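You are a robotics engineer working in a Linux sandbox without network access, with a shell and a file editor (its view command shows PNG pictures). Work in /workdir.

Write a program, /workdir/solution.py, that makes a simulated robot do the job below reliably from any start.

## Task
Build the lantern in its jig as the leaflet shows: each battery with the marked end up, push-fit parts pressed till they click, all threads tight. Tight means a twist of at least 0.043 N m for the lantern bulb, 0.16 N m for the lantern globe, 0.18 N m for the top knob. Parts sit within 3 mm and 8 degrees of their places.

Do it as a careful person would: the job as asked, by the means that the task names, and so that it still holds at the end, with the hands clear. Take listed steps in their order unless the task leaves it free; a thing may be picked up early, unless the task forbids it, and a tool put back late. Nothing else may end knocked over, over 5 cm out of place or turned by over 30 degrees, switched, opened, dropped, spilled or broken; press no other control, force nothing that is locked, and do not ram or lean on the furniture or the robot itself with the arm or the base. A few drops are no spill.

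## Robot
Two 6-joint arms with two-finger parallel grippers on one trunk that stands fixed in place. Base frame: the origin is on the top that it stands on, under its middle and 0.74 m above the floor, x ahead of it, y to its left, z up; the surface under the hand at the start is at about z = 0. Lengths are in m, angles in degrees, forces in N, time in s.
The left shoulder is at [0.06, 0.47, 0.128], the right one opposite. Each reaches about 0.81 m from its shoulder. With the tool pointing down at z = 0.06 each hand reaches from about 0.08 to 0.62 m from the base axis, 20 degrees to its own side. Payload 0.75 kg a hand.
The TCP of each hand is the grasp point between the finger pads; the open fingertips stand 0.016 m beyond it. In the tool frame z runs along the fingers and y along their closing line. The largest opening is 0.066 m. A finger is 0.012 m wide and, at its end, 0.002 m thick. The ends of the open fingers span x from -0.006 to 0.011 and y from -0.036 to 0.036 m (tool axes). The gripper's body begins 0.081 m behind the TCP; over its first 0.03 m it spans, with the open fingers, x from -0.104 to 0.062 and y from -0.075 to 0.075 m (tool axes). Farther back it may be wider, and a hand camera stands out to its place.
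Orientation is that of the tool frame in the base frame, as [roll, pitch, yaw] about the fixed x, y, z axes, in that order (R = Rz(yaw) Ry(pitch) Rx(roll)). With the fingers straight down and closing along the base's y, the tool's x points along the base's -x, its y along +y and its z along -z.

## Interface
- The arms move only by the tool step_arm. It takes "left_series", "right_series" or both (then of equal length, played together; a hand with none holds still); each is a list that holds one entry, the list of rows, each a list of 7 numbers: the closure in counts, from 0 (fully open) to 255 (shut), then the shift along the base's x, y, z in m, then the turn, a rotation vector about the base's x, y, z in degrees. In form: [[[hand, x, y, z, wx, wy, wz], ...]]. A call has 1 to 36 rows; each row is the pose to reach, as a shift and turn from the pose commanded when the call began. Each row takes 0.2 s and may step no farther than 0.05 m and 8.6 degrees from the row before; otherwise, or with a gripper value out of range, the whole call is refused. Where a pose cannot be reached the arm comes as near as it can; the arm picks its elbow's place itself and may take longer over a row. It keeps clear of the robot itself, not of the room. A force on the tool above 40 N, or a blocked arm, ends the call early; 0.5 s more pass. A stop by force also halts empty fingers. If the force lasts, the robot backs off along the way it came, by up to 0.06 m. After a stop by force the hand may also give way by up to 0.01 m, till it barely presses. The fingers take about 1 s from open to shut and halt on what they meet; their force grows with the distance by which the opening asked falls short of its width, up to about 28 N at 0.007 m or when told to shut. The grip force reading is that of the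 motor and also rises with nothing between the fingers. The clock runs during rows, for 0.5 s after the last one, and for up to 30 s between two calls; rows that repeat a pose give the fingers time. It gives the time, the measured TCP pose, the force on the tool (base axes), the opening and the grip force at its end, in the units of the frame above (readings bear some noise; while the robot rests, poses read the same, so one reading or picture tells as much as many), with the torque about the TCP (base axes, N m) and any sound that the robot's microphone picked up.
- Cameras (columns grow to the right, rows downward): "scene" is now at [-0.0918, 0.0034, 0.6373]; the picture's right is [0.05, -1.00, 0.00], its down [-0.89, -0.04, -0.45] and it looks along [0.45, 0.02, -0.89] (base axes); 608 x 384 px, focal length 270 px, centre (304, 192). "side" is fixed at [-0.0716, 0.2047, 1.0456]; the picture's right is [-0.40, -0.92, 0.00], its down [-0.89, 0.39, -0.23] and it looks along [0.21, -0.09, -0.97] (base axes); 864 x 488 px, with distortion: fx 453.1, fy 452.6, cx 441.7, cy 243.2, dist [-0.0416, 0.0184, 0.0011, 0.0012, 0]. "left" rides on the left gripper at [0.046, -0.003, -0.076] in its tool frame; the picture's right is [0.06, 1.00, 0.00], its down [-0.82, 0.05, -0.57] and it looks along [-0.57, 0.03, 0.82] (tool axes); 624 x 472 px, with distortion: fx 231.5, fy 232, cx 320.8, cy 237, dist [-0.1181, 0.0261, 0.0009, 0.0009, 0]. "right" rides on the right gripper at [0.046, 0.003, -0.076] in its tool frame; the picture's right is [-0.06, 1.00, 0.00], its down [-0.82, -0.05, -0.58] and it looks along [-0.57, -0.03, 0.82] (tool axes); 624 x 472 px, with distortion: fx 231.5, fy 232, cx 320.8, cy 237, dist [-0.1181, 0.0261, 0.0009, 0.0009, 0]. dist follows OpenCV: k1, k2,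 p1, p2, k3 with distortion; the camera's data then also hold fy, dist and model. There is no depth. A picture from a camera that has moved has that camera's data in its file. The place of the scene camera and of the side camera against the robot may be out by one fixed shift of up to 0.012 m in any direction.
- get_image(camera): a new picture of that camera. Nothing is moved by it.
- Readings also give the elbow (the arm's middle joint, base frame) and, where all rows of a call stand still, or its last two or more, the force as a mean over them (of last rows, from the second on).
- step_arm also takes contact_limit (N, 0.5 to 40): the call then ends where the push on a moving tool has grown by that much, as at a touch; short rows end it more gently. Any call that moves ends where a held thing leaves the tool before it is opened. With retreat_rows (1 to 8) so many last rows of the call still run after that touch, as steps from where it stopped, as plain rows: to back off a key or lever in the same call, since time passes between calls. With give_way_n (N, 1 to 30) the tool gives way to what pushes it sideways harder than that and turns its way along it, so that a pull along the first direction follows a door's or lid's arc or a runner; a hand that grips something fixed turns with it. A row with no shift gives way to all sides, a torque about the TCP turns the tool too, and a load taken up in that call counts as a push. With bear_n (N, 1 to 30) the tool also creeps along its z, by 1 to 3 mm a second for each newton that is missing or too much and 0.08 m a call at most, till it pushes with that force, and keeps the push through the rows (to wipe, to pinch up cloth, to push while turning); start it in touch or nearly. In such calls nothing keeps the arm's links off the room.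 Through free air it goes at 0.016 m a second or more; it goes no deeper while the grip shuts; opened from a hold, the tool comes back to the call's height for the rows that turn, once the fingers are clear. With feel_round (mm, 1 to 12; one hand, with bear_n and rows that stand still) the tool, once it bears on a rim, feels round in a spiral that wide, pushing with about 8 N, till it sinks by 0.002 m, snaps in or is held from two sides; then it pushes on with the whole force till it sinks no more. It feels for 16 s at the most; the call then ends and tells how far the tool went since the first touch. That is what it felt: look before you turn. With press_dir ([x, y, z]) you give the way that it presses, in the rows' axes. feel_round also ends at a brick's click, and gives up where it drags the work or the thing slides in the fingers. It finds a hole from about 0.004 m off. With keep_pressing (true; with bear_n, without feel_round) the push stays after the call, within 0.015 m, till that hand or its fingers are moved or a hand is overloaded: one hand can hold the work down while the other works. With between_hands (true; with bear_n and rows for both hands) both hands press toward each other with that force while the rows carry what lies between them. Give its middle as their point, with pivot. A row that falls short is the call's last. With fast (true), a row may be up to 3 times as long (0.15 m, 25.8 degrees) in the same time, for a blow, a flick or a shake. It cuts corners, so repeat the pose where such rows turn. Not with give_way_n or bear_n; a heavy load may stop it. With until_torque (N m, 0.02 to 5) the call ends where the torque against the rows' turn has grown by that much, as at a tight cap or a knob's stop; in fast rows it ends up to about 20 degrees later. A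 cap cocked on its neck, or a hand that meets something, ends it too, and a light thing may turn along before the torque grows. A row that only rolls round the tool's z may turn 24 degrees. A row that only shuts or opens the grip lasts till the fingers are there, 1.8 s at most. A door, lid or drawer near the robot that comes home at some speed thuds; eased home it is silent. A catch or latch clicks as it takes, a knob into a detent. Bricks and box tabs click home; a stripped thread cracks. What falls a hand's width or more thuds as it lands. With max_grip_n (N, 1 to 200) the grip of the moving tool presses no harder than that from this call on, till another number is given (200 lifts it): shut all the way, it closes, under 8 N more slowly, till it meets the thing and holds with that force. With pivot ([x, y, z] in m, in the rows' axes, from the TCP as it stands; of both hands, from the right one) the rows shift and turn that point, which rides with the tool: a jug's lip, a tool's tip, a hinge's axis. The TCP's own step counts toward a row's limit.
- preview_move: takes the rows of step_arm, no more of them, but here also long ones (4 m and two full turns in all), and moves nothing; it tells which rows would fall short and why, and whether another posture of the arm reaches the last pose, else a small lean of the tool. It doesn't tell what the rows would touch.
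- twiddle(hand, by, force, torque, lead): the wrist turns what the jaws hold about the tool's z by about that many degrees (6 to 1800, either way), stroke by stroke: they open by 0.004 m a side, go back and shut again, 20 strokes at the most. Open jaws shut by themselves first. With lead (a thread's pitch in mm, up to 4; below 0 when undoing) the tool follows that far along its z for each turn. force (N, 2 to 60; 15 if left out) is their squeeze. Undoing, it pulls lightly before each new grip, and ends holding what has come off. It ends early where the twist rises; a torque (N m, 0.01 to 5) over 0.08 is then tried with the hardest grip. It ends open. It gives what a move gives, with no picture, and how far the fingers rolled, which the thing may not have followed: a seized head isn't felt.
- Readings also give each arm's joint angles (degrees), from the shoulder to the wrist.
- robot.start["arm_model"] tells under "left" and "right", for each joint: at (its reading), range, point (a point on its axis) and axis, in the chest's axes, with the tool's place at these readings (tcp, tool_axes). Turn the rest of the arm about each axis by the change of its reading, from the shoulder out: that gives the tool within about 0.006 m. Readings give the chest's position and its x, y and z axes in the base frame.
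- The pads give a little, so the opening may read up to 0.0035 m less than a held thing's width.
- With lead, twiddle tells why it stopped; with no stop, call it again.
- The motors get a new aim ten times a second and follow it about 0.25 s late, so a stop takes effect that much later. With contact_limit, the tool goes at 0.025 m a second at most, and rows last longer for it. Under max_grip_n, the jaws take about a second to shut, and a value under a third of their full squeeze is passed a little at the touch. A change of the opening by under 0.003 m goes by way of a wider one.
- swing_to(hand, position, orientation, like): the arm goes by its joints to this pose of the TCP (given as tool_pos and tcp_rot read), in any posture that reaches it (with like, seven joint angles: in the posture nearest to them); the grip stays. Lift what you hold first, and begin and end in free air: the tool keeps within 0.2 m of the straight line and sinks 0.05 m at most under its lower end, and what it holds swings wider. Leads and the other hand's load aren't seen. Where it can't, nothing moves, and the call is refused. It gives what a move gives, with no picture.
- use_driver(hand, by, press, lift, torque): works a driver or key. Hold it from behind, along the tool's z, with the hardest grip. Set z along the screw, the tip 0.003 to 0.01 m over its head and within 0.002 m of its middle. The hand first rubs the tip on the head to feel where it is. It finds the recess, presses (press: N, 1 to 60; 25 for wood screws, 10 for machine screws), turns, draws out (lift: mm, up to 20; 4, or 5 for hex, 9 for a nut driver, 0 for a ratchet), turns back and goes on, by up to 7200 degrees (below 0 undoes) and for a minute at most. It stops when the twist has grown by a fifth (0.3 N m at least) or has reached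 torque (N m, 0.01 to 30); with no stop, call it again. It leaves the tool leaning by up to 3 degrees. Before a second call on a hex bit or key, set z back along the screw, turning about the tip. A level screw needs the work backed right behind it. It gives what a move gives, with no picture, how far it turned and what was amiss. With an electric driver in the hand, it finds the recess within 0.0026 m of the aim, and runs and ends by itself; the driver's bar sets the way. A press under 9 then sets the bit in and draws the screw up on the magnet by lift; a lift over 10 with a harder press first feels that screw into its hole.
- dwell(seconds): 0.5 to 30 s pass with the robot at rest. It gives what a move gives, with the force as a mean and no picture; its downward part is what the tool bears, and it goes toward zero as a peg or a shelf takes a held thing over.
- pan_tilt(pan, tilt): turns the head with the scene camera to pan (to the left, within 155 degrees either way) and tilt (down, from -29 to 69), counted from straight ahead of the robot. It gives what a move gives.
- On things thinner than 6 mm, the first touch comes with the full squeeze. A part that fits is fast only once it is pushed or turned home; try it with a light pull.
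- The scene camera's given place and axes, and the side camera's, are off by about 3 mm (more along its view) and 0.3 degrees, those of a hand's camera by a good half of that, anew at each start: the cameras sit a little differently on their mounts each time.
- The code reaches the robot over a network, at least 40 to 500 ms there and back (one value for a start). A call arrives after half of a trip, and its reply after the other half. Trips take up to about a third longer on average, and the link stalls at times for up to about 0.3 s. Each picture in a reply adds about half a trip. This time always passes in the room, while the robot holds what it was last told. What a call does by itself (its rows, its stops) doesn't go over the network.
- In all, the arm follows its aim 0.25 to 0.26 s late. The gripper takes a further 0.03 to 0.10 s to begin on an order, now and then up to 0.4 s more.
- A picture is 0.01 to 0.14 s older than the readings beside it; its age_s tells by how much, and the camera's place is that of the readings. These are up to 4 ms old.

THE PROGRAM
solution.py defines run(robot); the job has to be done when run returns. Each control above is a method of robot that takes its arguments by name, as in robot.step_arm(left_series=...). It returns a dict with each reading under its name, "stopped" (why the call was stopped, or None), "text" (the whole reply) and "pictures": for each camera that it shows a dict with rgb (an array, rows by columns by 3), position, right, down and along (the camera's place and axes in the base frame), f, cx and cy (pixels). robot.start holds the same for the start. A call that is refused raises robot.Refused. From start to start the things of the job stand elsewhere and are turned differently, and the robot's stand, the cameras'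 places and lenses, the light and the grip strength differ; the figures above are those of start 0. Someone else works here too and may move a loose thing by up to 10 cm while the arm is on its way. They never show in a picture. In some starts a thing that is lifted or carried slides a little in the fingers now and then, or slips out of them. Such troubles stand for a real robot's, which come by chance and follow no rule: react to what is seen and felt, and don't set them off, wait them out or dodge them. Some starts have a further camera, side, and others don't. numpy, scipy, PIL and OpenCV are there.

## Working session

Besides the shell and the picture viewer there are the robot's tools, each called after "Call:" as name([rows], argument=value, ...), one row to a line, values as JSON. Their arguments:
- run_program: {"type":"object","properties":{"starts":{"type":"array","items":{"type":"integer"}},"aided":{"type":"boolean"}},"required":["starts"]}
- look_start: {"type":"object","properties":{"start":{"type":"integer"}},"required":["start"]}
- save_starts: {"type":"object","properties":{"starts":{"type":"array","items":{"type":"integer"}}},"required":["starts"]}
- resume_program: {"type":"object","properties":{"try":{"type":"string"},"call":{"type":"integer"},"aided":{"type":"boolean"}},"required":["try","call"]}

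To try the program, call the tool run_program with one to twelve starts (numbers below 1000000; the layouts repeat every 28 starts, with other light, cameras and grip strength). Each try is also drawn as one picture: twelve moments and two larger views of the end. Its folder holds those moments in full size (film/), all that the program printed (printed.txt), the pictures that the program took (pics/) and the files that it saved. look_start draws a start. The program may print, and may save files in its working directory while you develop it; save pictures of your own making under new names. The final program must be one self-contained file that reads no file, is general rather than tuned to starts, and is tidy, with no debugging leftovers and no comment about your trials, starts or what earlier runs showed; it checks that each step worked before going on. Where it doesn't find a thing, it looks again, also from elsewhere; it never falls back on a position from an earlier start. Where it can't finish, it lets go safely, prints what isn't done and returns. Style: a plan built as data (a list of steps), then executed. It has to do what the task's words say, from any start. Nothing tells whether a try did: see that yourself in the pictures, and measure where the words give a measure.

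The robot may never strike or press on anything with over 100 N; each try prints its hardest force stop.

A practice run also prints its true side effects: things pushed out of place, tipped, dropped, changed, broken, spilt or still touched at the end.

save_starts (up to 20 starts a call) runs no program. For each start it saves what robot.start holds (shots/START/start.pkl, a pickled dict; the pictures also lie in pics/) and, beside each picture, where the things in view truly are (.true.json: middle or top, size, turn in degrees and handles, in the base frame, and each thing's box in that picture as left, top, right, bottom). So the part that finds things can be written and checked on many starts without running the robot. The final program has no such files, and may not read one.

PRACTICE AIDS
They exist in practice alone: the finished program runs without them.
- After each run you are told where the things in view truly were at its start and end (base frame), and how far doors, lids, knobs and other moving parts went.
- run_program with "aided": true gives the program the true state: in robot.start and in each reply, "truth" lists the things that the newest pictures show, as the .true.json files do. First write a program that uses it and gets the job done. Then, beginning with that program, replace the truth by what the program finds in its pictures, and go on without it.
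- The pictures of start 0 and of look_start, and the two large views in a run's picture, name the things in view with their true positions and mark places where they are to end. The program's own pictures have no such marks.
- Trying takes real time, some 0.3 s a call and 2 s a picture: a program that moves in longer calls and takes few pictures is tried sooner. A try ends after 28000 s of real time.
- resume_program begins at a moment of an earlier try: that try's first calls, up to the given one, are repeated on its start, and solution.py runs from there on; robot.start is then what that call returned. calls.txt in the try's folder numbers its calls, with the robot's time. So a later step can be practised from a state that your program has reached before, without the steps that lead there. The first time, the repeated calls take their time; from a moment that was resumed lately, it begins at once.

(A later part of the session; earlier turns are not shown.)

```bash
cd /workdir && ls && ls src x runs | head -120 && wc -l src/*.py && cat build.py
```

```text
__pycache__
build.py
dev.py
g1.py
g2.py
g3.py
gb.py
geo0.py
id1.py
kin0.py
off.py
ortho0.py
pics
pr.sh
runs
shots
smoke.py
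solution.py
src
src_old
start0
sv.py
t.py
t2.py
t3.py
t4.py
t5.py
t6.py
t7.py
t8.py
t9.py
t_route.py
v
vw.py
x
runs:
002_start1
004_start0
005_start0
006_start0
006_start28
007_start0
008_start0
009_start0
009_start1
009_start2
010_start0
011_start0
012_start0
013_start0
014_start0
015_start0
016_start0
017_start0
018_start0
019_start0
020_start0
021_start0
022_start0
023_start0
024_start0
025_start0
026_start0
027_start0
028_start0
029_start0
030_start0
031_start0
032_start1
032_start11
032_start13
032_start18
032_start22
032_start9

src:
a_geom.py
b_solid.py
c_parts.py
d_view.py
e_fit.py
f_arm.py
g_room.py
h_cell.py
i_find.py
i_scout.py
j_route.py

x:
cal1.py
common.py
dev.py
e1.py
e10.py
e11.py
e12.py
e13.py
e14.py
e2.py
e3.py
e4.py
e5.py
e6.py
e7.py
e8.py
e9.py
s1.py
work.py
   87 src/a_geom.py
  232 src/b_solid.py
  125 src/c_parts.py
  140 src/d_view.py
   93 src/e_fit.py
  211 src/f_arm.py
   73 src/g_room.py
  196 src/h_cell.py
  137 src/i_find.py
  187 src/i_scout.py
  154 src/j_route.py
 1635 total
import sys,glob,os
def build(*extra,out='/workdir/solution.py'):
    s=''.join(open(f).read() for f in sorted(glob.glob('/workdir/src/[a-y]_*.py')))
    for f in extra or ['/workdir/src/z_run.py']: s+=open(f).read()
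    compile(s,out,'exec'); open(out,'w').write(s); print('built',len(s.split('\n')),'lines')
if __name__=='__main__': build(*sys.argv[1:])
```

```bash
cd /workdir && cat src/a_geom.py src/b_solid.py
```

```text
import re
from collections import Counter, namedtuple
from copy import copy
from functools import cached_property
from itertools import product

import cv2
import numpy as np
from scipy.sparse.csgraph import shortest_path
from scipy.spatial import ConvexHull
from scipy.spatial.distance import cdist
from scipy.spatial.transform import Rotation

MM = 0.001
X, Y, Z = np.eye(3)


# ---------------------------------------------------------------- poses

def unit(v):
    return v / np.maximum(np.linalg.norm(v, axis=-1, keepdims=True), 1e-12)


def turn(rotvec):
    return cv2.Rodrigues(np.asarray(rotvec, float))[0]


def turn_of(rot):
    return Rotation.from_matrix(rot).as_rotvec()


def about(axis, degrees):
    return turn(np.asarray(axis) * np.radians(degrees))


def pose(pos=(0, 0, 0), rot=None):
    out = np.eye(4)
    out[:3, 3] = pos
    if rot is not None:
        out[:3, :3] = rot
    return out


def inverse(t):
    return pose(-t[:3, :3].T @ t[:3, 3], t[:3, :3].T)


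def apply(t, points):
    return np.asarray(points) @ t[:3, :3].T + t[:3, 3]


def shifted(t, shift):
    return pose(t[:3, 3] + shift, t[:3, :3])


def nudged(t, step):
    """The pose moved by a shift and a rotation vector given in its own axes."""
    return t @ pose(step[:3], turn(step[3:]))


def gap(start, end):
    """The step with which nudged() takes one pose to another."""
    rel = inverse(start) @ end
    return np.r_[rel[:3, 3], turn_of(rel[:3, :3])]


def swing(a, b):
    """The least rotation that takes direction a to direction b."""
    axis = np.cross(a, b)
    return turn(unit(axis) * np.arctan2(np.linalg.norm(axis), a @ b))


def angle_between(a, b):
    return np.degrees(np.arccos(np.clip(unit(a) @ unit(b), -1, 1)))


def heading(v):
    return np.degrees(np.arctan2(v[1], v[0]))


def wrap(degrees, period=360):
    return (degrees + period / 2) % period - period / 2


def upright(x, y, yaw=0.0, z=0.0):
    return pose((x, y, z), about(Z, yaw))


# ---------------------------------------------------------------- shapes

# The last two stand for polished metal, which may show any colour.
COLOURS = {
    'table': (165, 205, 170), 'yellow': (225, 175, 35), 'ochre': (170, 125, 20), 'well': (95, 65, 12),
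    'black': (58, 58, 56), 'pit': (22, 22, 22), 'white': (228, 230, 215), 'chalk': (170, 175, 160),
    'steel': (170, 175, 168), 'red': (175, 45, 40), 'blue': (40, 90, 170), 'orange': (180, 75, 45),
    'green': (40, 100, 55), 'gold': (225, 220, 130), 'cream': (228, 222, 150), 'slate': (85, 95, 100),
    'finger': (40, 40, 36), 'glass': (140, 165, 145), 'mirror': (190, 190, 185), 'any': (150, 170, 150)}
COLOUR_ID = {name: i for i, name in enumerate(COLOURS)}
PALETTE = np.array(list(COLOURS.values()), float)


def disc_span(origin, rays, at, radius):
    """Where rays enter and leave an endless upright cylinder."""
    off = origin[:2] - at
    a = np.maximum(rays[:, 0] ** 2 + rays[:, 1] ** 2, 1e-12)
    b = rays[:, :2] @ off / a
    square = b * b - (off @ off - radius * radius) / a
    half = np.sqrt(np.maximum(square, 0))
    return np.where(square > 0, -b - half, np.inf), np.where(square > 0, -b + half, -np.inf)


def slab_span(origin, rays, axis, low, high):
    speed = np.where(np.abs(rays[:, axis]) < 1e-12, 1e-12, rays[:, axis])
    a, b = (low - origin[axis]) / speed, (high - origin[axis]) / speed
    return np.minimum(a, b), np.maximum(a, b)


def box_span(origin, rays, at, half):
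    x0, x1 = slab_span(origin, rays, 0, at[0] - half[0], at[0] + half[0])
    y0, y1 = slab_span(origin, rays, 1, at[1] - half[1], at[1] + half[1])
    return np.maximum(x0, y0), np.minimum(x1, y1)


def line(a, b, count):
    steps = (np.arange(count)[:, None] + 0.5) / count
    return a + (b - a) * steps, np.tile(unit(b - a), (count, 1))


class Outline:
    """A circle (size is a radius) or a rectangle (size is two half sides); lengths in mm."""

    def __init__(self, size, at=(0, 0), corner=0.0):
        self.round = np.ndim(size) == 0
        self.size, self.at, self.corner = np.array(size) * MM, np.array(at) * MM, corner * MM

    def span(self, origin, rays):
        return (disc_span if self.round else box_span)(origin, rays, self.at, self.size)

    def rim(self, z):
        centre = np.r_[self.at, z]
        if self.round:
            count = 20 if self.size < 7.7 * MM else 32 if self.size < 20.5 * MM else 48
            angle = np.arange(count) * 2 * np.pi / count
            ring = np.c_[np.cos(angle), np.sin(angle), 0 * angle]
            return [(centre + self.size * ring, np.cross(Z, ring))]
        sides = []
        for along, across in ((0, 1), (1, 0)):
            run = np.eye(3)[along] * (self.size[along] - self.corner)
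            count = 3 if self.size[along] < 12.3 * MM else 12
            for sign in (-1, 1):
                middle = centre + sign * np.eye(3)[across] * self.size[across]
                sides.append(line(middle - run, middle + run, count))
        return sides

    def flanks(self, eye, z0, z1):
        count = 2 if z1 - z0 < 9.3 * MM else 5 if z1 - z0 < 30.7 * MM else 12
        if self.round:
            off = eye[:2] - self.at
            spread = np.arccos(min(self.size / np.linalg.norm(off), 1.0))
            angles = np.arctan2(off[1], off[0]) + np.array([-spread, spread])
            feet = self.at + self.size * np.c_[np.cos(angles), np.sin(angles)]
        elif self.corner > 1.2 * MM:
            feet = []
        else:
            feet = self.at + self.size * np.array([(1, 1), (1, -1), (-1, 1), (-1, -1)])
        return [line(np.r_[foot, z0], np.r_[foot, z1], count) for foot in feet]


class Prism:
    """An outline drawn out from z0 to z1 (mm), with holes: (outline, z0, z1, colour).

    edges names those worth measuring: top rim, bottom rim, flanks, holes.
    """

    def __init__(self, outline, z0, z1, top, side=None, holes=(), edges='tbfh', trust=1.0):
        self.outline, self.z0, self.z1 = outline, z0 * MM, z1 * MM
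        self.top, self.side = COLOUR_ID[top], COLOUR_ID[side or top]
        self.holes = [(o, a * MM, b * MM, COLOUR_ID[c]) for o, a, b, c in holes]
        self.wanted, self.trust = edges, trust
        self.ball = np.r_[outline.at, (z0 + z1) / 2 * MM], np.hypot(np.linalg.norm(outline.size), (z1 - z0) / 2 * MM)

    def walls(self, origin, rays):
        return self.outline.span(origin, rays)

    def cast(self, origin, rays):
        cap, cap_out = slab_span(origin, rays, 2, self.z0, self.z1)
        wall, wall_out = self.walls(origin, rays)
        near, far = np.maximum(cap, wall), np.minimum(cap_out, wall_out)
        colour = np.where(cap >= wall, self.top, self.side)
        for outline, z0, z1, inside in self.holes:
            a0, a1 = slab_span(origin, rays, 2, z0 - 1e-6, z1 + 1e-6)
            b0, b1 = outline.span(origin, rays)
            through = (np.maximum(a0, b0) <= near) & (near < np.minimum(a1, b1))
            near = np.where(through, np.minimum(a1, b1), near)
            colour = np.where(through, inside, colour)
        return np.where((near < far) & (near > 0), near, np.inf), colour

    def edges(self, eye):
        out = []
        if 't' in self.wanted:
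            out += self.outline.rim(self.z1)
        if 'b' in self.wanted:
            out += self.outline.rim(self.z0)
        if 'f' in self.wanted:
            out += self.outline.flanks(eye, self.z0, self.z1)
        if 'h' in self.wanted:
            for outline, z0, z1, _ in self.holes:
                out += outline.rim(z1) if z1 >= self.z1 else []
                out += outline.rim(z0) if z0 <= self.z0 else []
        return out


class Taper(Prism):
    """A cone's frustum with the radius r0 at z0 and r1 at z1."""

    def __init__(self, r0, r1, z0, z1, top, side=None, **options):
        super().__init__(Outline(max(r0, r1)), z0, z1, top, side, **options)
        self.ends = Outline(r0), Outline(r1)
        self.slope = (r1 - r0) / (z1 - z0)

    def walls(self, origin, rays):
        radius, growth = self.ends[0].size + self.slope * (origin[2] - self.z0), self.slope * rays[:, 2]
        a = rays[:, 0] ** 2 + rays[:, 1] ** 2 - growth ** 2
        a = np.where(np.abs(a) < 1e-12, 1e-12, a)
        b = (rays[:, :2] @ origin[:2] - radius * growth) / a
        square = b * b - (origin[:2] @ origin[:2] - radius ** 2) / a
        low, high = -b - np.sqrt(np.abs(square)), -b + np.sqrt(np.abs(square))
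        near = np.where(a > 0, np.where(square > 0, low, np.inf), np.where(growth > 0, high, -np.inf))
        return near, np.where(a > 0, high, np.where(growth > 0, np.inf, low))

    def edges(self, eye):
        out = self.ends[1].rim(self.z1) * ('t' in self.wanted) + self.ends[0].rim(self.z0) * ('b' in self.wanted)
        return out + [rim for outline, _, z1, _ in self.holes for rim in outline.rim(z1) if 'h' in self.wanted]


class Body:
    """A list of solids at a pose in the base frame."""

    def __init__(self, solids, where):
        self.solids, self.where = solids, where

    @cached_property
    def extent(self):
        centres, radii = map(np.array, zip(*(solid.ball for solid in self.solids)))
        middle = ((centres - radii[:, None]).min(axis=0) + (centres + radii[:, None]).max(axis=0)) / 2
        return middle, (np.linalg.norm(centres - middle, axis=1) + radii).max()

    @property
    def ball(self):
        """The centre and the radius of a ball around the body."""
        return apply(self.where, self.extent[0]), self.extent[1]

    def cast(self, origin, rays):
        origin, rays = apply(inverse(self.where), origin), rays @ self.where[:3, :3]
        return nearest_hit(self.solids, origin, rays)

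    def edges(self, eye):
        """Edge samples in the body's own frame: points, tangents, trust and edge number."""
        eye = apply(inverse(self.where), eye)
        runs = [(p, t, solid.trust) for solid in self.solids for p, t in solid.edges(eye)]
        return (np.vstack([p for p, _, _ in runs]), np.vstack([t for _, t, _ in runs]),
                np.concatenate([np.full(len(p), w) for p, _, w in runs]),
                np.concatenate([np.full(len(p), i) for i, (p, _, _) in enumerate(runs)]))


def meet_ball(origin, rays, centre, radius):
    square = (centre - origin) @ (centre - origin) - radius ** 2
    return rays @ (centre - origin) > (np.sqrt(square) if square > 0 else -np.inf)


def nearest_hit(things, origin, rays):
    """How far each ray gets, and the colour that it meets."""
    depth, colour = np.full(len(rays), np.inf), np.full(len(rays), COLOUR_ID['table'])
    for thing in things:
        near = np.flatnonzero(meet_ball(origin, rays, *thing.ball))
        if len(near):
            d, c = thing.cast(origin, rays[near])
            colour[near] = np.where(d < depth[near], c, colour[near])
            depth[near] = np.minimum(d, depth[near])
    return depth, colour


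class Placed:
    """A solid at a pose within a larger body."""

    def __init__(self, solid, where):
        self.body, self.trust = Body([solid], where), solid.trust
        self.cast, self.ball = self.body.cast, self.body.ball

    def edges(self, eye):
        where = self.body.where
        return [(apply(where, p), t @ where[:3, :3].T) for p, t in self.body.solids[0].edges(apply(inverse(where), eye))]


class Hull:
    """The convex hull of some points (mm); it only hides things."""

    def __init__(self, points, colour):
        points = np.array(points) * MM
        self.planes = np.unique(ConvexHull(points).equations.round(9), axis=0)
        self.ball = points.mean(axis=0), np.linalg.norm(points - points.mean(axis=0), axis=1).max()
        self.colour, self.trust = COLOUR_ID[colour], 0.0

    def cast(self, origin, rays):
        speed = rays @ self.planes[:, :3].T
        speed = np.where(np.abs(speed) < 1e-12, 1e-12, speed)
        t = -(self.planes[:, :3] @ origin + self.planes[:, 3]) / speed
        near = np.where(speed < 0, t, -np.inf).max(axis=1)
        far = np.where(speed > 0, t, np.inf).min(axis=1)
        return np.where((near < far) & (far > 0), np.maximum(near, 0), np.inf), np.full(len(rays), self.colour)

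    def edges(self, eye):
        return []


def group(bodies):
    """Some bodies as one, in the frame of the first."""
    frame = bodies[0].where
    return Body([Placed(solid, inverse(frame) @ body.where) for body in bodies for solid in body.solids], frame)
```

```bash
cd /workdir && cat src/c_parts.py
```

```text
# ---------------------------------------------------------------- the parts (mm, standing on z = 0)

def corners(offset):
    return [(sx * offset, sy * offset) for sx in (-1, 1) for sy in (-1, 1)]


def rod(radius, z0, z1, top, side=None, at=(0, 0), **options):
    return Prism(Outline(radius, at), z0, z1, top, side, **options)


def slab(half, z0, z1, top, side=None, at=(0, 0), corner=0.0, **options):
    return Prism(Outline(half, at, corner), z0, z1, top, side, **options)


def bore(size, z0, z1, colour, at=(0, 0)):
    return Outline(size, at), z0, z1, colour


def ring(outer, inner, z0, z1, top, side=None, inside=None, at=(0, 0), **options):
    return rod(outer, z0, z1, top, side, at, holes=[bore(inner, z0, z1, inside or top, at)], **options)


def capped(radius, height, chamfer, colour, hole, inside):
    return [rod(radius, 0, height - chamfer, colour, holes=[bore(hole, 0, 9, inside)]),
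            Taper(radius, radius - chamfer, height - chamfer, height, colour, edges='t')]


WELLS, POSTS, LEGS = corners(23), corners(43.3), [(0, -36.2), (0, 36.2)]
BAR_HOLES, BULB_HOLE = [(0, y) for y in (45, 0, -45, -90)], (0, 90)

SHAPES = {
    'base': [
        slab((56.1, 56.1), 3, 37.4, 'yellow', 'ochre', corner=7, edges='t', trust=0.5,
             holes=[bore(16.9, 9.4, 99, 'well', at) for at in WELLS]),
        slab((53.1, 53.1), 37.4, 46, 'yellow', 'ochre', corner=6, edges='th',
             holes=[bore(16.9, 0, 46, 'ochre', at) for at in WELLS]),
        rod(4.85, 46, 82.6, 'black', edges='tf'),
        slab((68, 78), 0, 3, 'white', edges=''),
        *[rod(8.1, 9.4, 9.9, 'gold', at=at, edges='t') for at in WELLS],
        *[slab(half, 46, 46.1, 'black', at=(x, y), edges='t', trust=0.4) for x, y in corners(43.7)
          for half in [(1.3, 5.5), (5.5, 1.3)][:1 + (x * y < 0)]]],
    'battery': [rod(16.4, 0, 45.7, 'red'), rod(16.4, 45.7, 59.6, 'white', edges='tf'),
                rod(4.7, 59.6, 61.4, 'white', edges='')],
    'disc': [rod(42.2, 0, 3, 'green', edges='tb'), ring(38.3, 27, 3, 3.1, 'gold', inside='green', edges='th'),
             ring(12, 5.2, 3, 15, 'black', inside='pit')],
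    'cover': [
        slab((55.4, 55.4), 0, 54.4, 'black', corner=7, edges='tb', trust=0.15),
        ring(26.4, 23.8, 54.4, 68.9, 'yellow', 'ochre', 'well'),
        rod(11.2, 54.4, 88.3, 'white', 'chalk', holes=[bore(5.2, 76, 99, 'black')], edges='tf'),
        Taper(11.2, 10.2, 88.3, 89.3, 'white', holes=[bore(5.2, 76, 89.3, 'black')], edges='th', trust=0.6),
        rod(4, 54.4, 63.4, 'white', at=(-43.3, 0), edges='tf'),
        *[ring(9.6, 6.1, 54.4, 64, 'yellow', 'ochre', 'well', at) for at in POSTS]],
    'cone': [rod(22.5, 0, 17.6, 'any', holes=[bore(11.25, 0, 17.6, 'slate')], edges='tb', trust=0.4),
             Taper(22.5, 15.6, 17.6, 26.8, 'mirror', 'any', holes=[bore(11.25, 0, 26.8, 'slate')], edges='th')],
    'button': capped(8.8, 15, 0.8, 'red', 4.2, 'well'),
    'bulb': [rod(4.85, 0, 11, 'chalk', edges='bf', trust=0.6), Taper(4.85, 8.5, 11, 18, 'cream', edges=''),
             rod(8.5, 18, 31, 'cream'), Taper(8.5, 6, 31, 36.3, 'cream', edges='t')],
    'tube': [ring(14.5, 11.45, 0, 47.8, 'white', inside='slate')],
    'gasket': [ring(30.1, 26.9, 0, 7.8, 'orange')],
    'globe': [rod(29.8, 80, 87.5, 'black'), rod(4, 87.5, 123.3, 'steel', edges='f', trust=0.7),
              ring(30, 27, 0, 6, 'slate', edges='b', trust=0.7), rod(29.5, 6, 80, 'glass', edges='')],
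    'bar': [rod(5.95, 0, 103.5, 'steel')],
    'hood': [
        slab((56.4, 56.4), 0, 6, 'yellow', 'ochre', corner=7, edges='th',
             holes=[bore(6.7, 0, 6, 'well', at) for at in POSTS]),
        ring(19, 4.4, 6, 18, 'yellow', 'ochre', 'well', edges='h'),
        *[slab((8.75, 8.75), 6, 15, 'black', at=at, holes=[bore((6.2, 6.2), 0, 15, 'black', at)], edges='tbf')
          for at in LEGS]],
    'washer': [ring(13, 4.5, 0, 7.8, 'blue', inside='pit')],
    'knob': capped(15, 19.8, 1.5, 'black', 4.2, 'pit'),
    'handle': [slab((6.4, 41.8), 64, 75.5, 'black', corner=1), *[slab((6, 6), 0, 64, 'black', at=at) for at in LEGS]],
    'stand': [slab((20.3, 53), 0, 4, 'slate', edges='tb'),
              *[slab((9.5, 9.5), 4, 14, 'slate', at=at, edges='', holes=[bore((7, 7), 0, 14, 'pit', at)]) for at in LEGS]],
    'rack': [slab((19.9, 110), 0, 20, 'slate',
                  holes=[bore(7.3, 6, 20, 'pit', at) for at in BAR_HOLES] + [bore(5.7, 6, 20, 'pit', BULB_HOLE)])],
    'leaflet': [slab((1, 217), 0, 297, 'white', edges=''), slab((1, 36), 10, 82, 'yellow', at=(-0.2, -135), edges='tbf')],
}

# width: between the fingers; tips, under: how near the fingertips come to the foot, or from below to the top;
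# period: of its symmetry about z (0: round); yaws: directions to hold it from; lying: height of its axis if it lies.
Part = namedtuple('Part', 'width tips under top period yaws lying')
PARTS = {
    'battery': Part(32.8, 39, 39, 61.4, 0, [0], 16.4),
    'disc': Part(24, 4.5, None, 15, 0, [0], None),
    'cover': Part(52.8, 56.5, None, 89.3, 360, range(0, 360, 30), None),
    'cone': Part(45, 10, 12, 26.8, 0, [0], 22.5),
    'button': Part(17.6, 3, 3, 15, 0, [0], 8.8),
    'bulb': Part(17, 19, None, 36.3, 0, [0], 8.5),
    'tube': Part(29, 26, 26, 47.8, 0, [0], 14.5),
    'gasket': Part(60.2, 1.5, 1.5, 7.8, 0, [0], None),
    'globe': Part(59.6, 70, None, 123.3, 0, [0], 30),
    'bar': Part(12, 80, 80, 103.5, 0, [0], 6),
    'hood': Part(38, 7.8, None, 18, 180, [90], None),
    'washer': Part(26, 1.5, 1.5, 7.8, 0, [0], None),
    'knob': Part(30, 4, 4, 19.8, 0, [0], 15),
    'handle': Part(12.8, 58, None, 75.5, 180, [90], None)}
# mouth: how far above its seat the thread takes (mm); degrees: from there till tight; squeeze: to run it down with.
Thread = namedtuple('Thread', 'mouth degrees torque squeeze')
THREADS = {'bulb': Thread(4, 880, 0.043, 200), 'globe': Thread(7.5, 680, 0.16, 7), 'knob': Thread(8, 2170, 0.18, 12)}
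REVERSIBLE = ('tube', 'gasket', 'bar', 'washer')
OVER, ON_SIDE = about(X, 180), about(Y, 90)
CONTENTS = {'rack': [('bar', pose(np.r_[at, 6] * MM)) for at in BAR_HOLES], 'stand': [('handle', pose(Z * 4 * MM))]}


def rests_of(kind):
    """The poses in which a thing can rest on the table at the origin, the upright one first, with their yaw periods."""
    if kind not in PARTS:
        return [(pose(rot=about(Y, 26 * (kind == 'leaflet'))), 180 if kind == 'stand' else 360)]
    part = PARTS[kind]
    rests = [(pose(), part.period)]
    if kind not in REVERSIBLE + ('cover', 'globe'):
        rests.append((pose(Z * part.top * MM, OVER), part.period))
    if kind == 'bar':
        rests.append((pose(Z * 6 * MM), 0))
    if part.lying:
        rests.append((pose(np.array([-part.top / 2, 0, part.lying]) * MM, ON_SIDE), 180 if kind in REVERSIBLE else 360))
    return rests


def finger_shape(width):
    outline = [(-3, -0.3, 16.3), (9.5, -0.3, 16.3), (-3, 2.5, 16.3), (9.5, 2.5, 16.3),
               (-15, -0.3, -60), (28, -0.3, -60), (-15, 32, -60), (28, 32, -60)]
    return [Hull([(x, side * (width / MM / 2 + y), z) for x, y, z in outline], 'finger') for side in (-1, 1)]
```

```bash
cd /workdir && cat src/d_view.py src/e_fit.py
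```

```text
# ---------------------------------------------------------------- pictures

class View:
    """One picture with its lens and its place (camera to base frame).

    doubt is the covariance of that place; hands, robot_balls and last_row tell what of it the robot hides.
    """

    def __init__(self, picture):
        self.rgb = np.asarray(picture['rgb'])[..., :3].astype(np.float32)
        self.smooth = cv2.GaussianBlur(self.rgb, (0, 0), 0.7)
        self.focal = np.array([picture['f'], picture.get('fy', picture['f'])], float)
        self.centre = np.array([picture['cx'], picture['cy']], float) - 0.5
        self.dist = np.array(picture.get('dist', np.zeros(5)), float)
        axes = np.array([picture['right'], picture['down'], picture['along']], float).T
        self.where = pose(picture['position'], Rotation.from_matrix(axes).as_matrix())
        self.size = np.array(self.rgb.shape[1::-1])
        self.doubt, self.traits, self.lattices = spread(0, 0), None, {}
        self.hands, self.robot_balls, self.last_row = [], [], self.size[1]

    @property
    def eye(self):
        return self.where[:3, 3]

    def exact(self):
        """The same view with no doubt about its place, to measure things against the camera itself."""
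        twin = copy(self)
        twin.doubt = spread(0, 0)
        return twin

    def distort(self, flat):
        k1, k2, p1, p2, k3 = self.dist
        x, y = flat[..., 0], flat[..., 1]
        r2 = np.minimum(x * x + y * y, 9.0)
        gain = 1 + r2 * (k1 + r2 * (k2 + r2 * k3))
        return np.stack([x * gain + 2 * p1 * x * y + p2 * (r2 + 2 * x * x),
                         y * gain + 2 * p2 * x * y + p1 * (r2 + 2 * y * y)], -1)

    def image_of(self, local):
        """Pixels of points given in the camera's frame."""
        return self.centre + self.focal * self.distort(local[..., :2] / np.maximum(local[..., 2:], 1e-3))

    def project(self, points):
        return self.image_of(apply(inverse(self.where), points))

    def rays(self, pixels):
        want = (np.asarray(pixels, float) - self.centre) / self.focal
        flat = want.copy()
        for _ in range(12):
            flat = np.clip(flat + want - self.distort(flat), -3, 3)
        return unit(np.concatenate([flat, np.ones_like(flat[..., :1])], -1)) @ self.where[:3, :3].T

    def lattice(self, step):
        """Evenly spaced pixels and their rays."""
        if step not in self.lattices:
            pixels = np.stack(np.meshgrid(*(np.arange(0, n, step) for n in self.size)), -1).reshape(-1, 2)
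            self.lattices[step] = pixels, self.rays(pixels) @ self.where[:3, :3]
        pixels, rays = self.lattices[step]
        return pixels, rays @ self.where[:3, :3].T

    def inside(self, pixels, margin=2):
        return np.all((pixels >= margin) & (pixels <= self.size - 1 - margin), axis=-1)

    def colours(self, pixels):
        grid = np.asarray(pixels, np.float32)
        rows = grid.reshape(len(grid), -1, 2)
        out = cv2.remap(self.smooth, rows[..., 0], rows[..., 1], cv2.INTER_CUBIC, borderMode=cv2.BORDER_REPLICATE)
        return out.reshape(grid.shape[:-1] + (3,))


TONE = np.array([[0.23, 0.23, 0.23], [0.8, -0.8, 0.0], [0.4, 0.4, -0.8]]).T


class Edges:
    """The visible edge samples of a body in a view, and the colour step expected across each."""

    def __init__(self, view, body, others=()):
        self.view = view
        points, tangents, trust, run = body.edges(view.eye)
        world = apply(body.where, points)
        pixels = view.project(world)
        along = view.project(world + 1e-4 * tangents @ body.where[:3, :3].T) - pixels
        normals = unit(np.c_[-along[:, 1], along[:, 0]])
        rays = np.vstack([unit(world - view.eye), view.rays(pixels - 1.2 * normals), view.rays(pixels + 1.2 * normals)])
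        own, own_colour = (a.reshape(3, -1) for a in body.cast(view.eye, rays))
        other, other_colour = (a.reshape(3, -1) for a in nearest_hit(view.hands + list(others), view.eye, rays))
        distance = np.linalg.norm(world - view.eye, axis=1)
        colour = np.where(own <= other, own_colour, other_colour)
        self.step = (PALETTE[colour[2]] - PALETTE[colour[1]]) @ TONE
        self.any = (colour[1:] >= COLOUR_ID['mirror']).any(axis=0)
        keep = (view.inside(pixels, 4) & (own[0] > distance - 0.4 * MM) & (other.min(axis=0) > distance - 1.5 * MM)
                & ((np.linalg.norm(self.step, axis=1) > 15) | (self.any & (colour[1] != colour[2])))
                & ((world - view.eye) @ view.where[:3, 2] > 0.02))
        self.step = unit(self.step)
        self.points, self.pixels, self.normals, self.trust, self.run = points, pixels, normals, trust, run
        self.keep(keep)

    def keep(self, which):
        for name in ('points', 'pixels', 'normals', 'trust', 'run', 'step', 'any'):
            setattr(self, name, getattr(self, name)[which])

    def __len__(self):
        return len(self.points)

    def strength(self, slope):
        """How well colour slopes (samples by places by 3) match the expected steps."""
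        size = np.linalg.norm(slope, axis=-1) + 1e-6
        agree = np.where(self.any[:, None], 0.7, np.einsum('nkc,nc->nk', slope, self.step) / size)
        return size * np.clip(agree * 2, 0, 1)

    def search(self, reach):
        """Per sample: how far along its normal the edge lies (pixels), and how clear it is (0 to 1)."""
        offsets = np.arange(-2 * reach - 2, 2 * reach + 3) / 2
        tone = self.view.colours(self.pixels[:, None] + offsets[:, None] * self.normals[:, None]) @ TONE
        strength = self.strength(tone[:, 2:] - tone[:, :-2])
        offsets = offsets[1:-1]
        left, middle, right = strength[:, :-2], strength[:, 1:-1], strength[:, 2:]
        liking = np.sqrt(middle) * ((middle >= left) & (middle > right)) * np.exp(-0.5 * (offsets[1:-1] / reach) ** 2)
        best = np.arange(len(self)), liking.argmax(axis=1)
        bend = np.minimum(left[best] - 2 * middle[best] + right[best], -1e-6)
        offset = offsets[1:-1][best[1]] + 0.25 * np.clip((left[best] - right[best]) / bend, -1, 1)
        return offset, np.clip((middle[best] - 2.0) / 5, 0, 1) * (liking[best] > 0)

    def best_shift(self, reach):
        """The shift of the whole outline in the picture that fits best."""
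        reach = int(reach)
        slope_x, slope_y = (cv2.Sobel(self.view.smooth, cv2.CV_32F, *d, scale=0.125) @ TONE for d in ((1, 0), (0, 1)))
        pad = ((reach, reach), (reach, reach), (0, 0))
        slope_x, slope_y = np.pad(slope_x, pad), np.pad(slope_y, pad)
        total = np.zeros((2 * reach + 1, 2 * reach + 1))
        for i in range(0, len(self), 1 + len(self) // 200):
            u, v = np.round(self.pixels[i]).astype(int)
            window = np.s_[v:v + 2 * reach + 1, u:u + 2 * reach + 1]
            slope = slope_x[window] * self.normals[i, 0] + slope_y[window] * self.normals[i, 1]
            score = 0.6 * np.linalg.norm(slope, axis=-1) if self.any[i] else slope @ self.step[i]
            total += np.clip(score / 10, -0.3, 1)
        v, u = np.unravel_index(cv2.GaussianBlur(total, (0, 0), 0.8).argmax(), total.shape)
        return np.array([u - reach, v - reach], float)


# ---------------------------------------------------------------- fitting shapes to pictures

def spread(mm, degrees):
    """A covariance of a pose from its standard deviations (one or three numbers each)."""
    return np.diag(np.r_[np.ones(3) * mm * MM, np.radians(np.ones(3) * degrees)] ** 2)


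def level_spread(where, mm, degrees):
    """The same for a body at a pose, with the deviations given along and about the base's axes."""
    return carried(spread(mm, degrees), pose(rot=where[:3, :3]))


def carried(cov, rel):
    """A pose covariance seen from a frame that lies at rel in the original one."""
    rot, lever = rel[:3, :3].T, np.cross(rel[:3, 3], np.eye(3))
    move = np.block([[rot, rot @ lever], [np.zeros((3, 3)), rot]])
    return move @ cov @ move.T


class Sighting:
    """The edges of a body as found in one view."""

    def __init__(self, view, body, others, reach):
        self.view, self.reach = view, reach
        self.edges = Edges(view, body, others)
        self.count = len(self.edges)
        if self.count:
            offset, self.clear = self.edges.search(reach)
            self.found = self.edges.pixels + offset[:, None] * self.edges.normals

    def misses(self, where):
        return ((self.view.project(apply(where, self.edges.points)) - self.found) * self.edges.normals).sum(axis=1)

    def equations(self, where):
        """Normal equations of the robust fit, for a step in the body's own axes."""
        if not self.count:
            return np.zeros((6, 6)), np.zeros(6)
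        miss = self.misses(where)
        slopes = np.array([(self.misses(nudged(where, 1e-6 * step)) - miss) / 1e-6 for step in np.eye(6)])
        weight = self.clear * self.edges.trust / (1 + (miss / (0.25 * self.reach)) ** 2) / 0.6 ** 2
        return (slopes * weight) @ slopes.T, slopes @ (weight * miss)

    def agreement(self, where):
        """The share of the visible outline that the picture confirms."""
        if not self.count:
            return 0.0
        return float(np.average(self.clear * (np.abs(self.misses(where)) < 1.0), weights=self.edges.trust))


class Fit:
    """The pose of a body from one or more views, starting at body.where with covariance prior.

    Each view may be off by its own doubt; others are bodies that may hide this one.
    """

    def __init__(self, body, views, prior, others=(), start=None, reaches=(6, 4, 2.5, 2)):
        count = len(views) + 1
        steps = np.zeros((count, 6))
        steps[0] = 0 if start is None else gap(body.where, start)
        stiffness = np.zeros((6 * count, 6 * count))
        stiffness[:6, :6] = np.linalg.inv(prior)
        for i, view in enumerate(views, 1):
            doubt = carried(view.doubt, inverse(view.where) @ body.where) + spread(0.05, 0.05)
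            stiffness[6 * i:6 * i + 6, 6 * i:6 * i + 6] = np.linalg.inv(doubt)
        for reach in reaches:
            self.sightings = [Sighting(view, Body(body.solids, nudged(body.where, steps[0] + steps[i])), others, reach)
                              for i, view in enumerate(views, 1)]
            for _ in range(3):
                lhs, rhs = stiffness.copy(), stiffness @ steps.ravel()
                for i, sighting in enumerate(self.sightings, 1):
                    h, g = sighting.equations(nudged(body.where, steps[0] + steps[i]))
                    both = np.r_[0:6, 6 * i:6 * i + 6]
                    lhs[np.ix_(both, both)] += np.tile(h, (2, 2))
                    rhs[both] += np.tile(g, 2)
                steps -= np.linalg.solve(lhs, rhs).reshape(count, 6)
        self.step = steps[0]
        self.where = nudged(body.where, steps[0])
        self.cov = np.linalg.inv(lhs)[:6, :6]
        self.seen_at = [nudged(body.where, steps[0] + own) for own in steps[1:]]
        self.agreements = [s.agreement(w) for s, w in zip(self.sightings, self.seen_at)]
        self.count = sum(s.count for s in self.sightings)
        self.agreement = sum(a * s.count for a, s in zip(self.agreements, self.sightings)) / max(self.count, 1)


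def swung_to_match(view, body, reach, others=()):
    """The body's pose, swung about the camera by up to so many pixels to where its outline fits best."""
    edges = Edges(view, body, others)
    if len(edges) < 8:
        return body.where
    pixel = view.project(apply(body.where, edges.points.mean(axis=0)))
    rot = swing(view.rays(pixel), view.rays(pixel + edges.best_shift(reach)))
    return pose(view.eye, rot) @ pose(-view.eye) @ body.where
```

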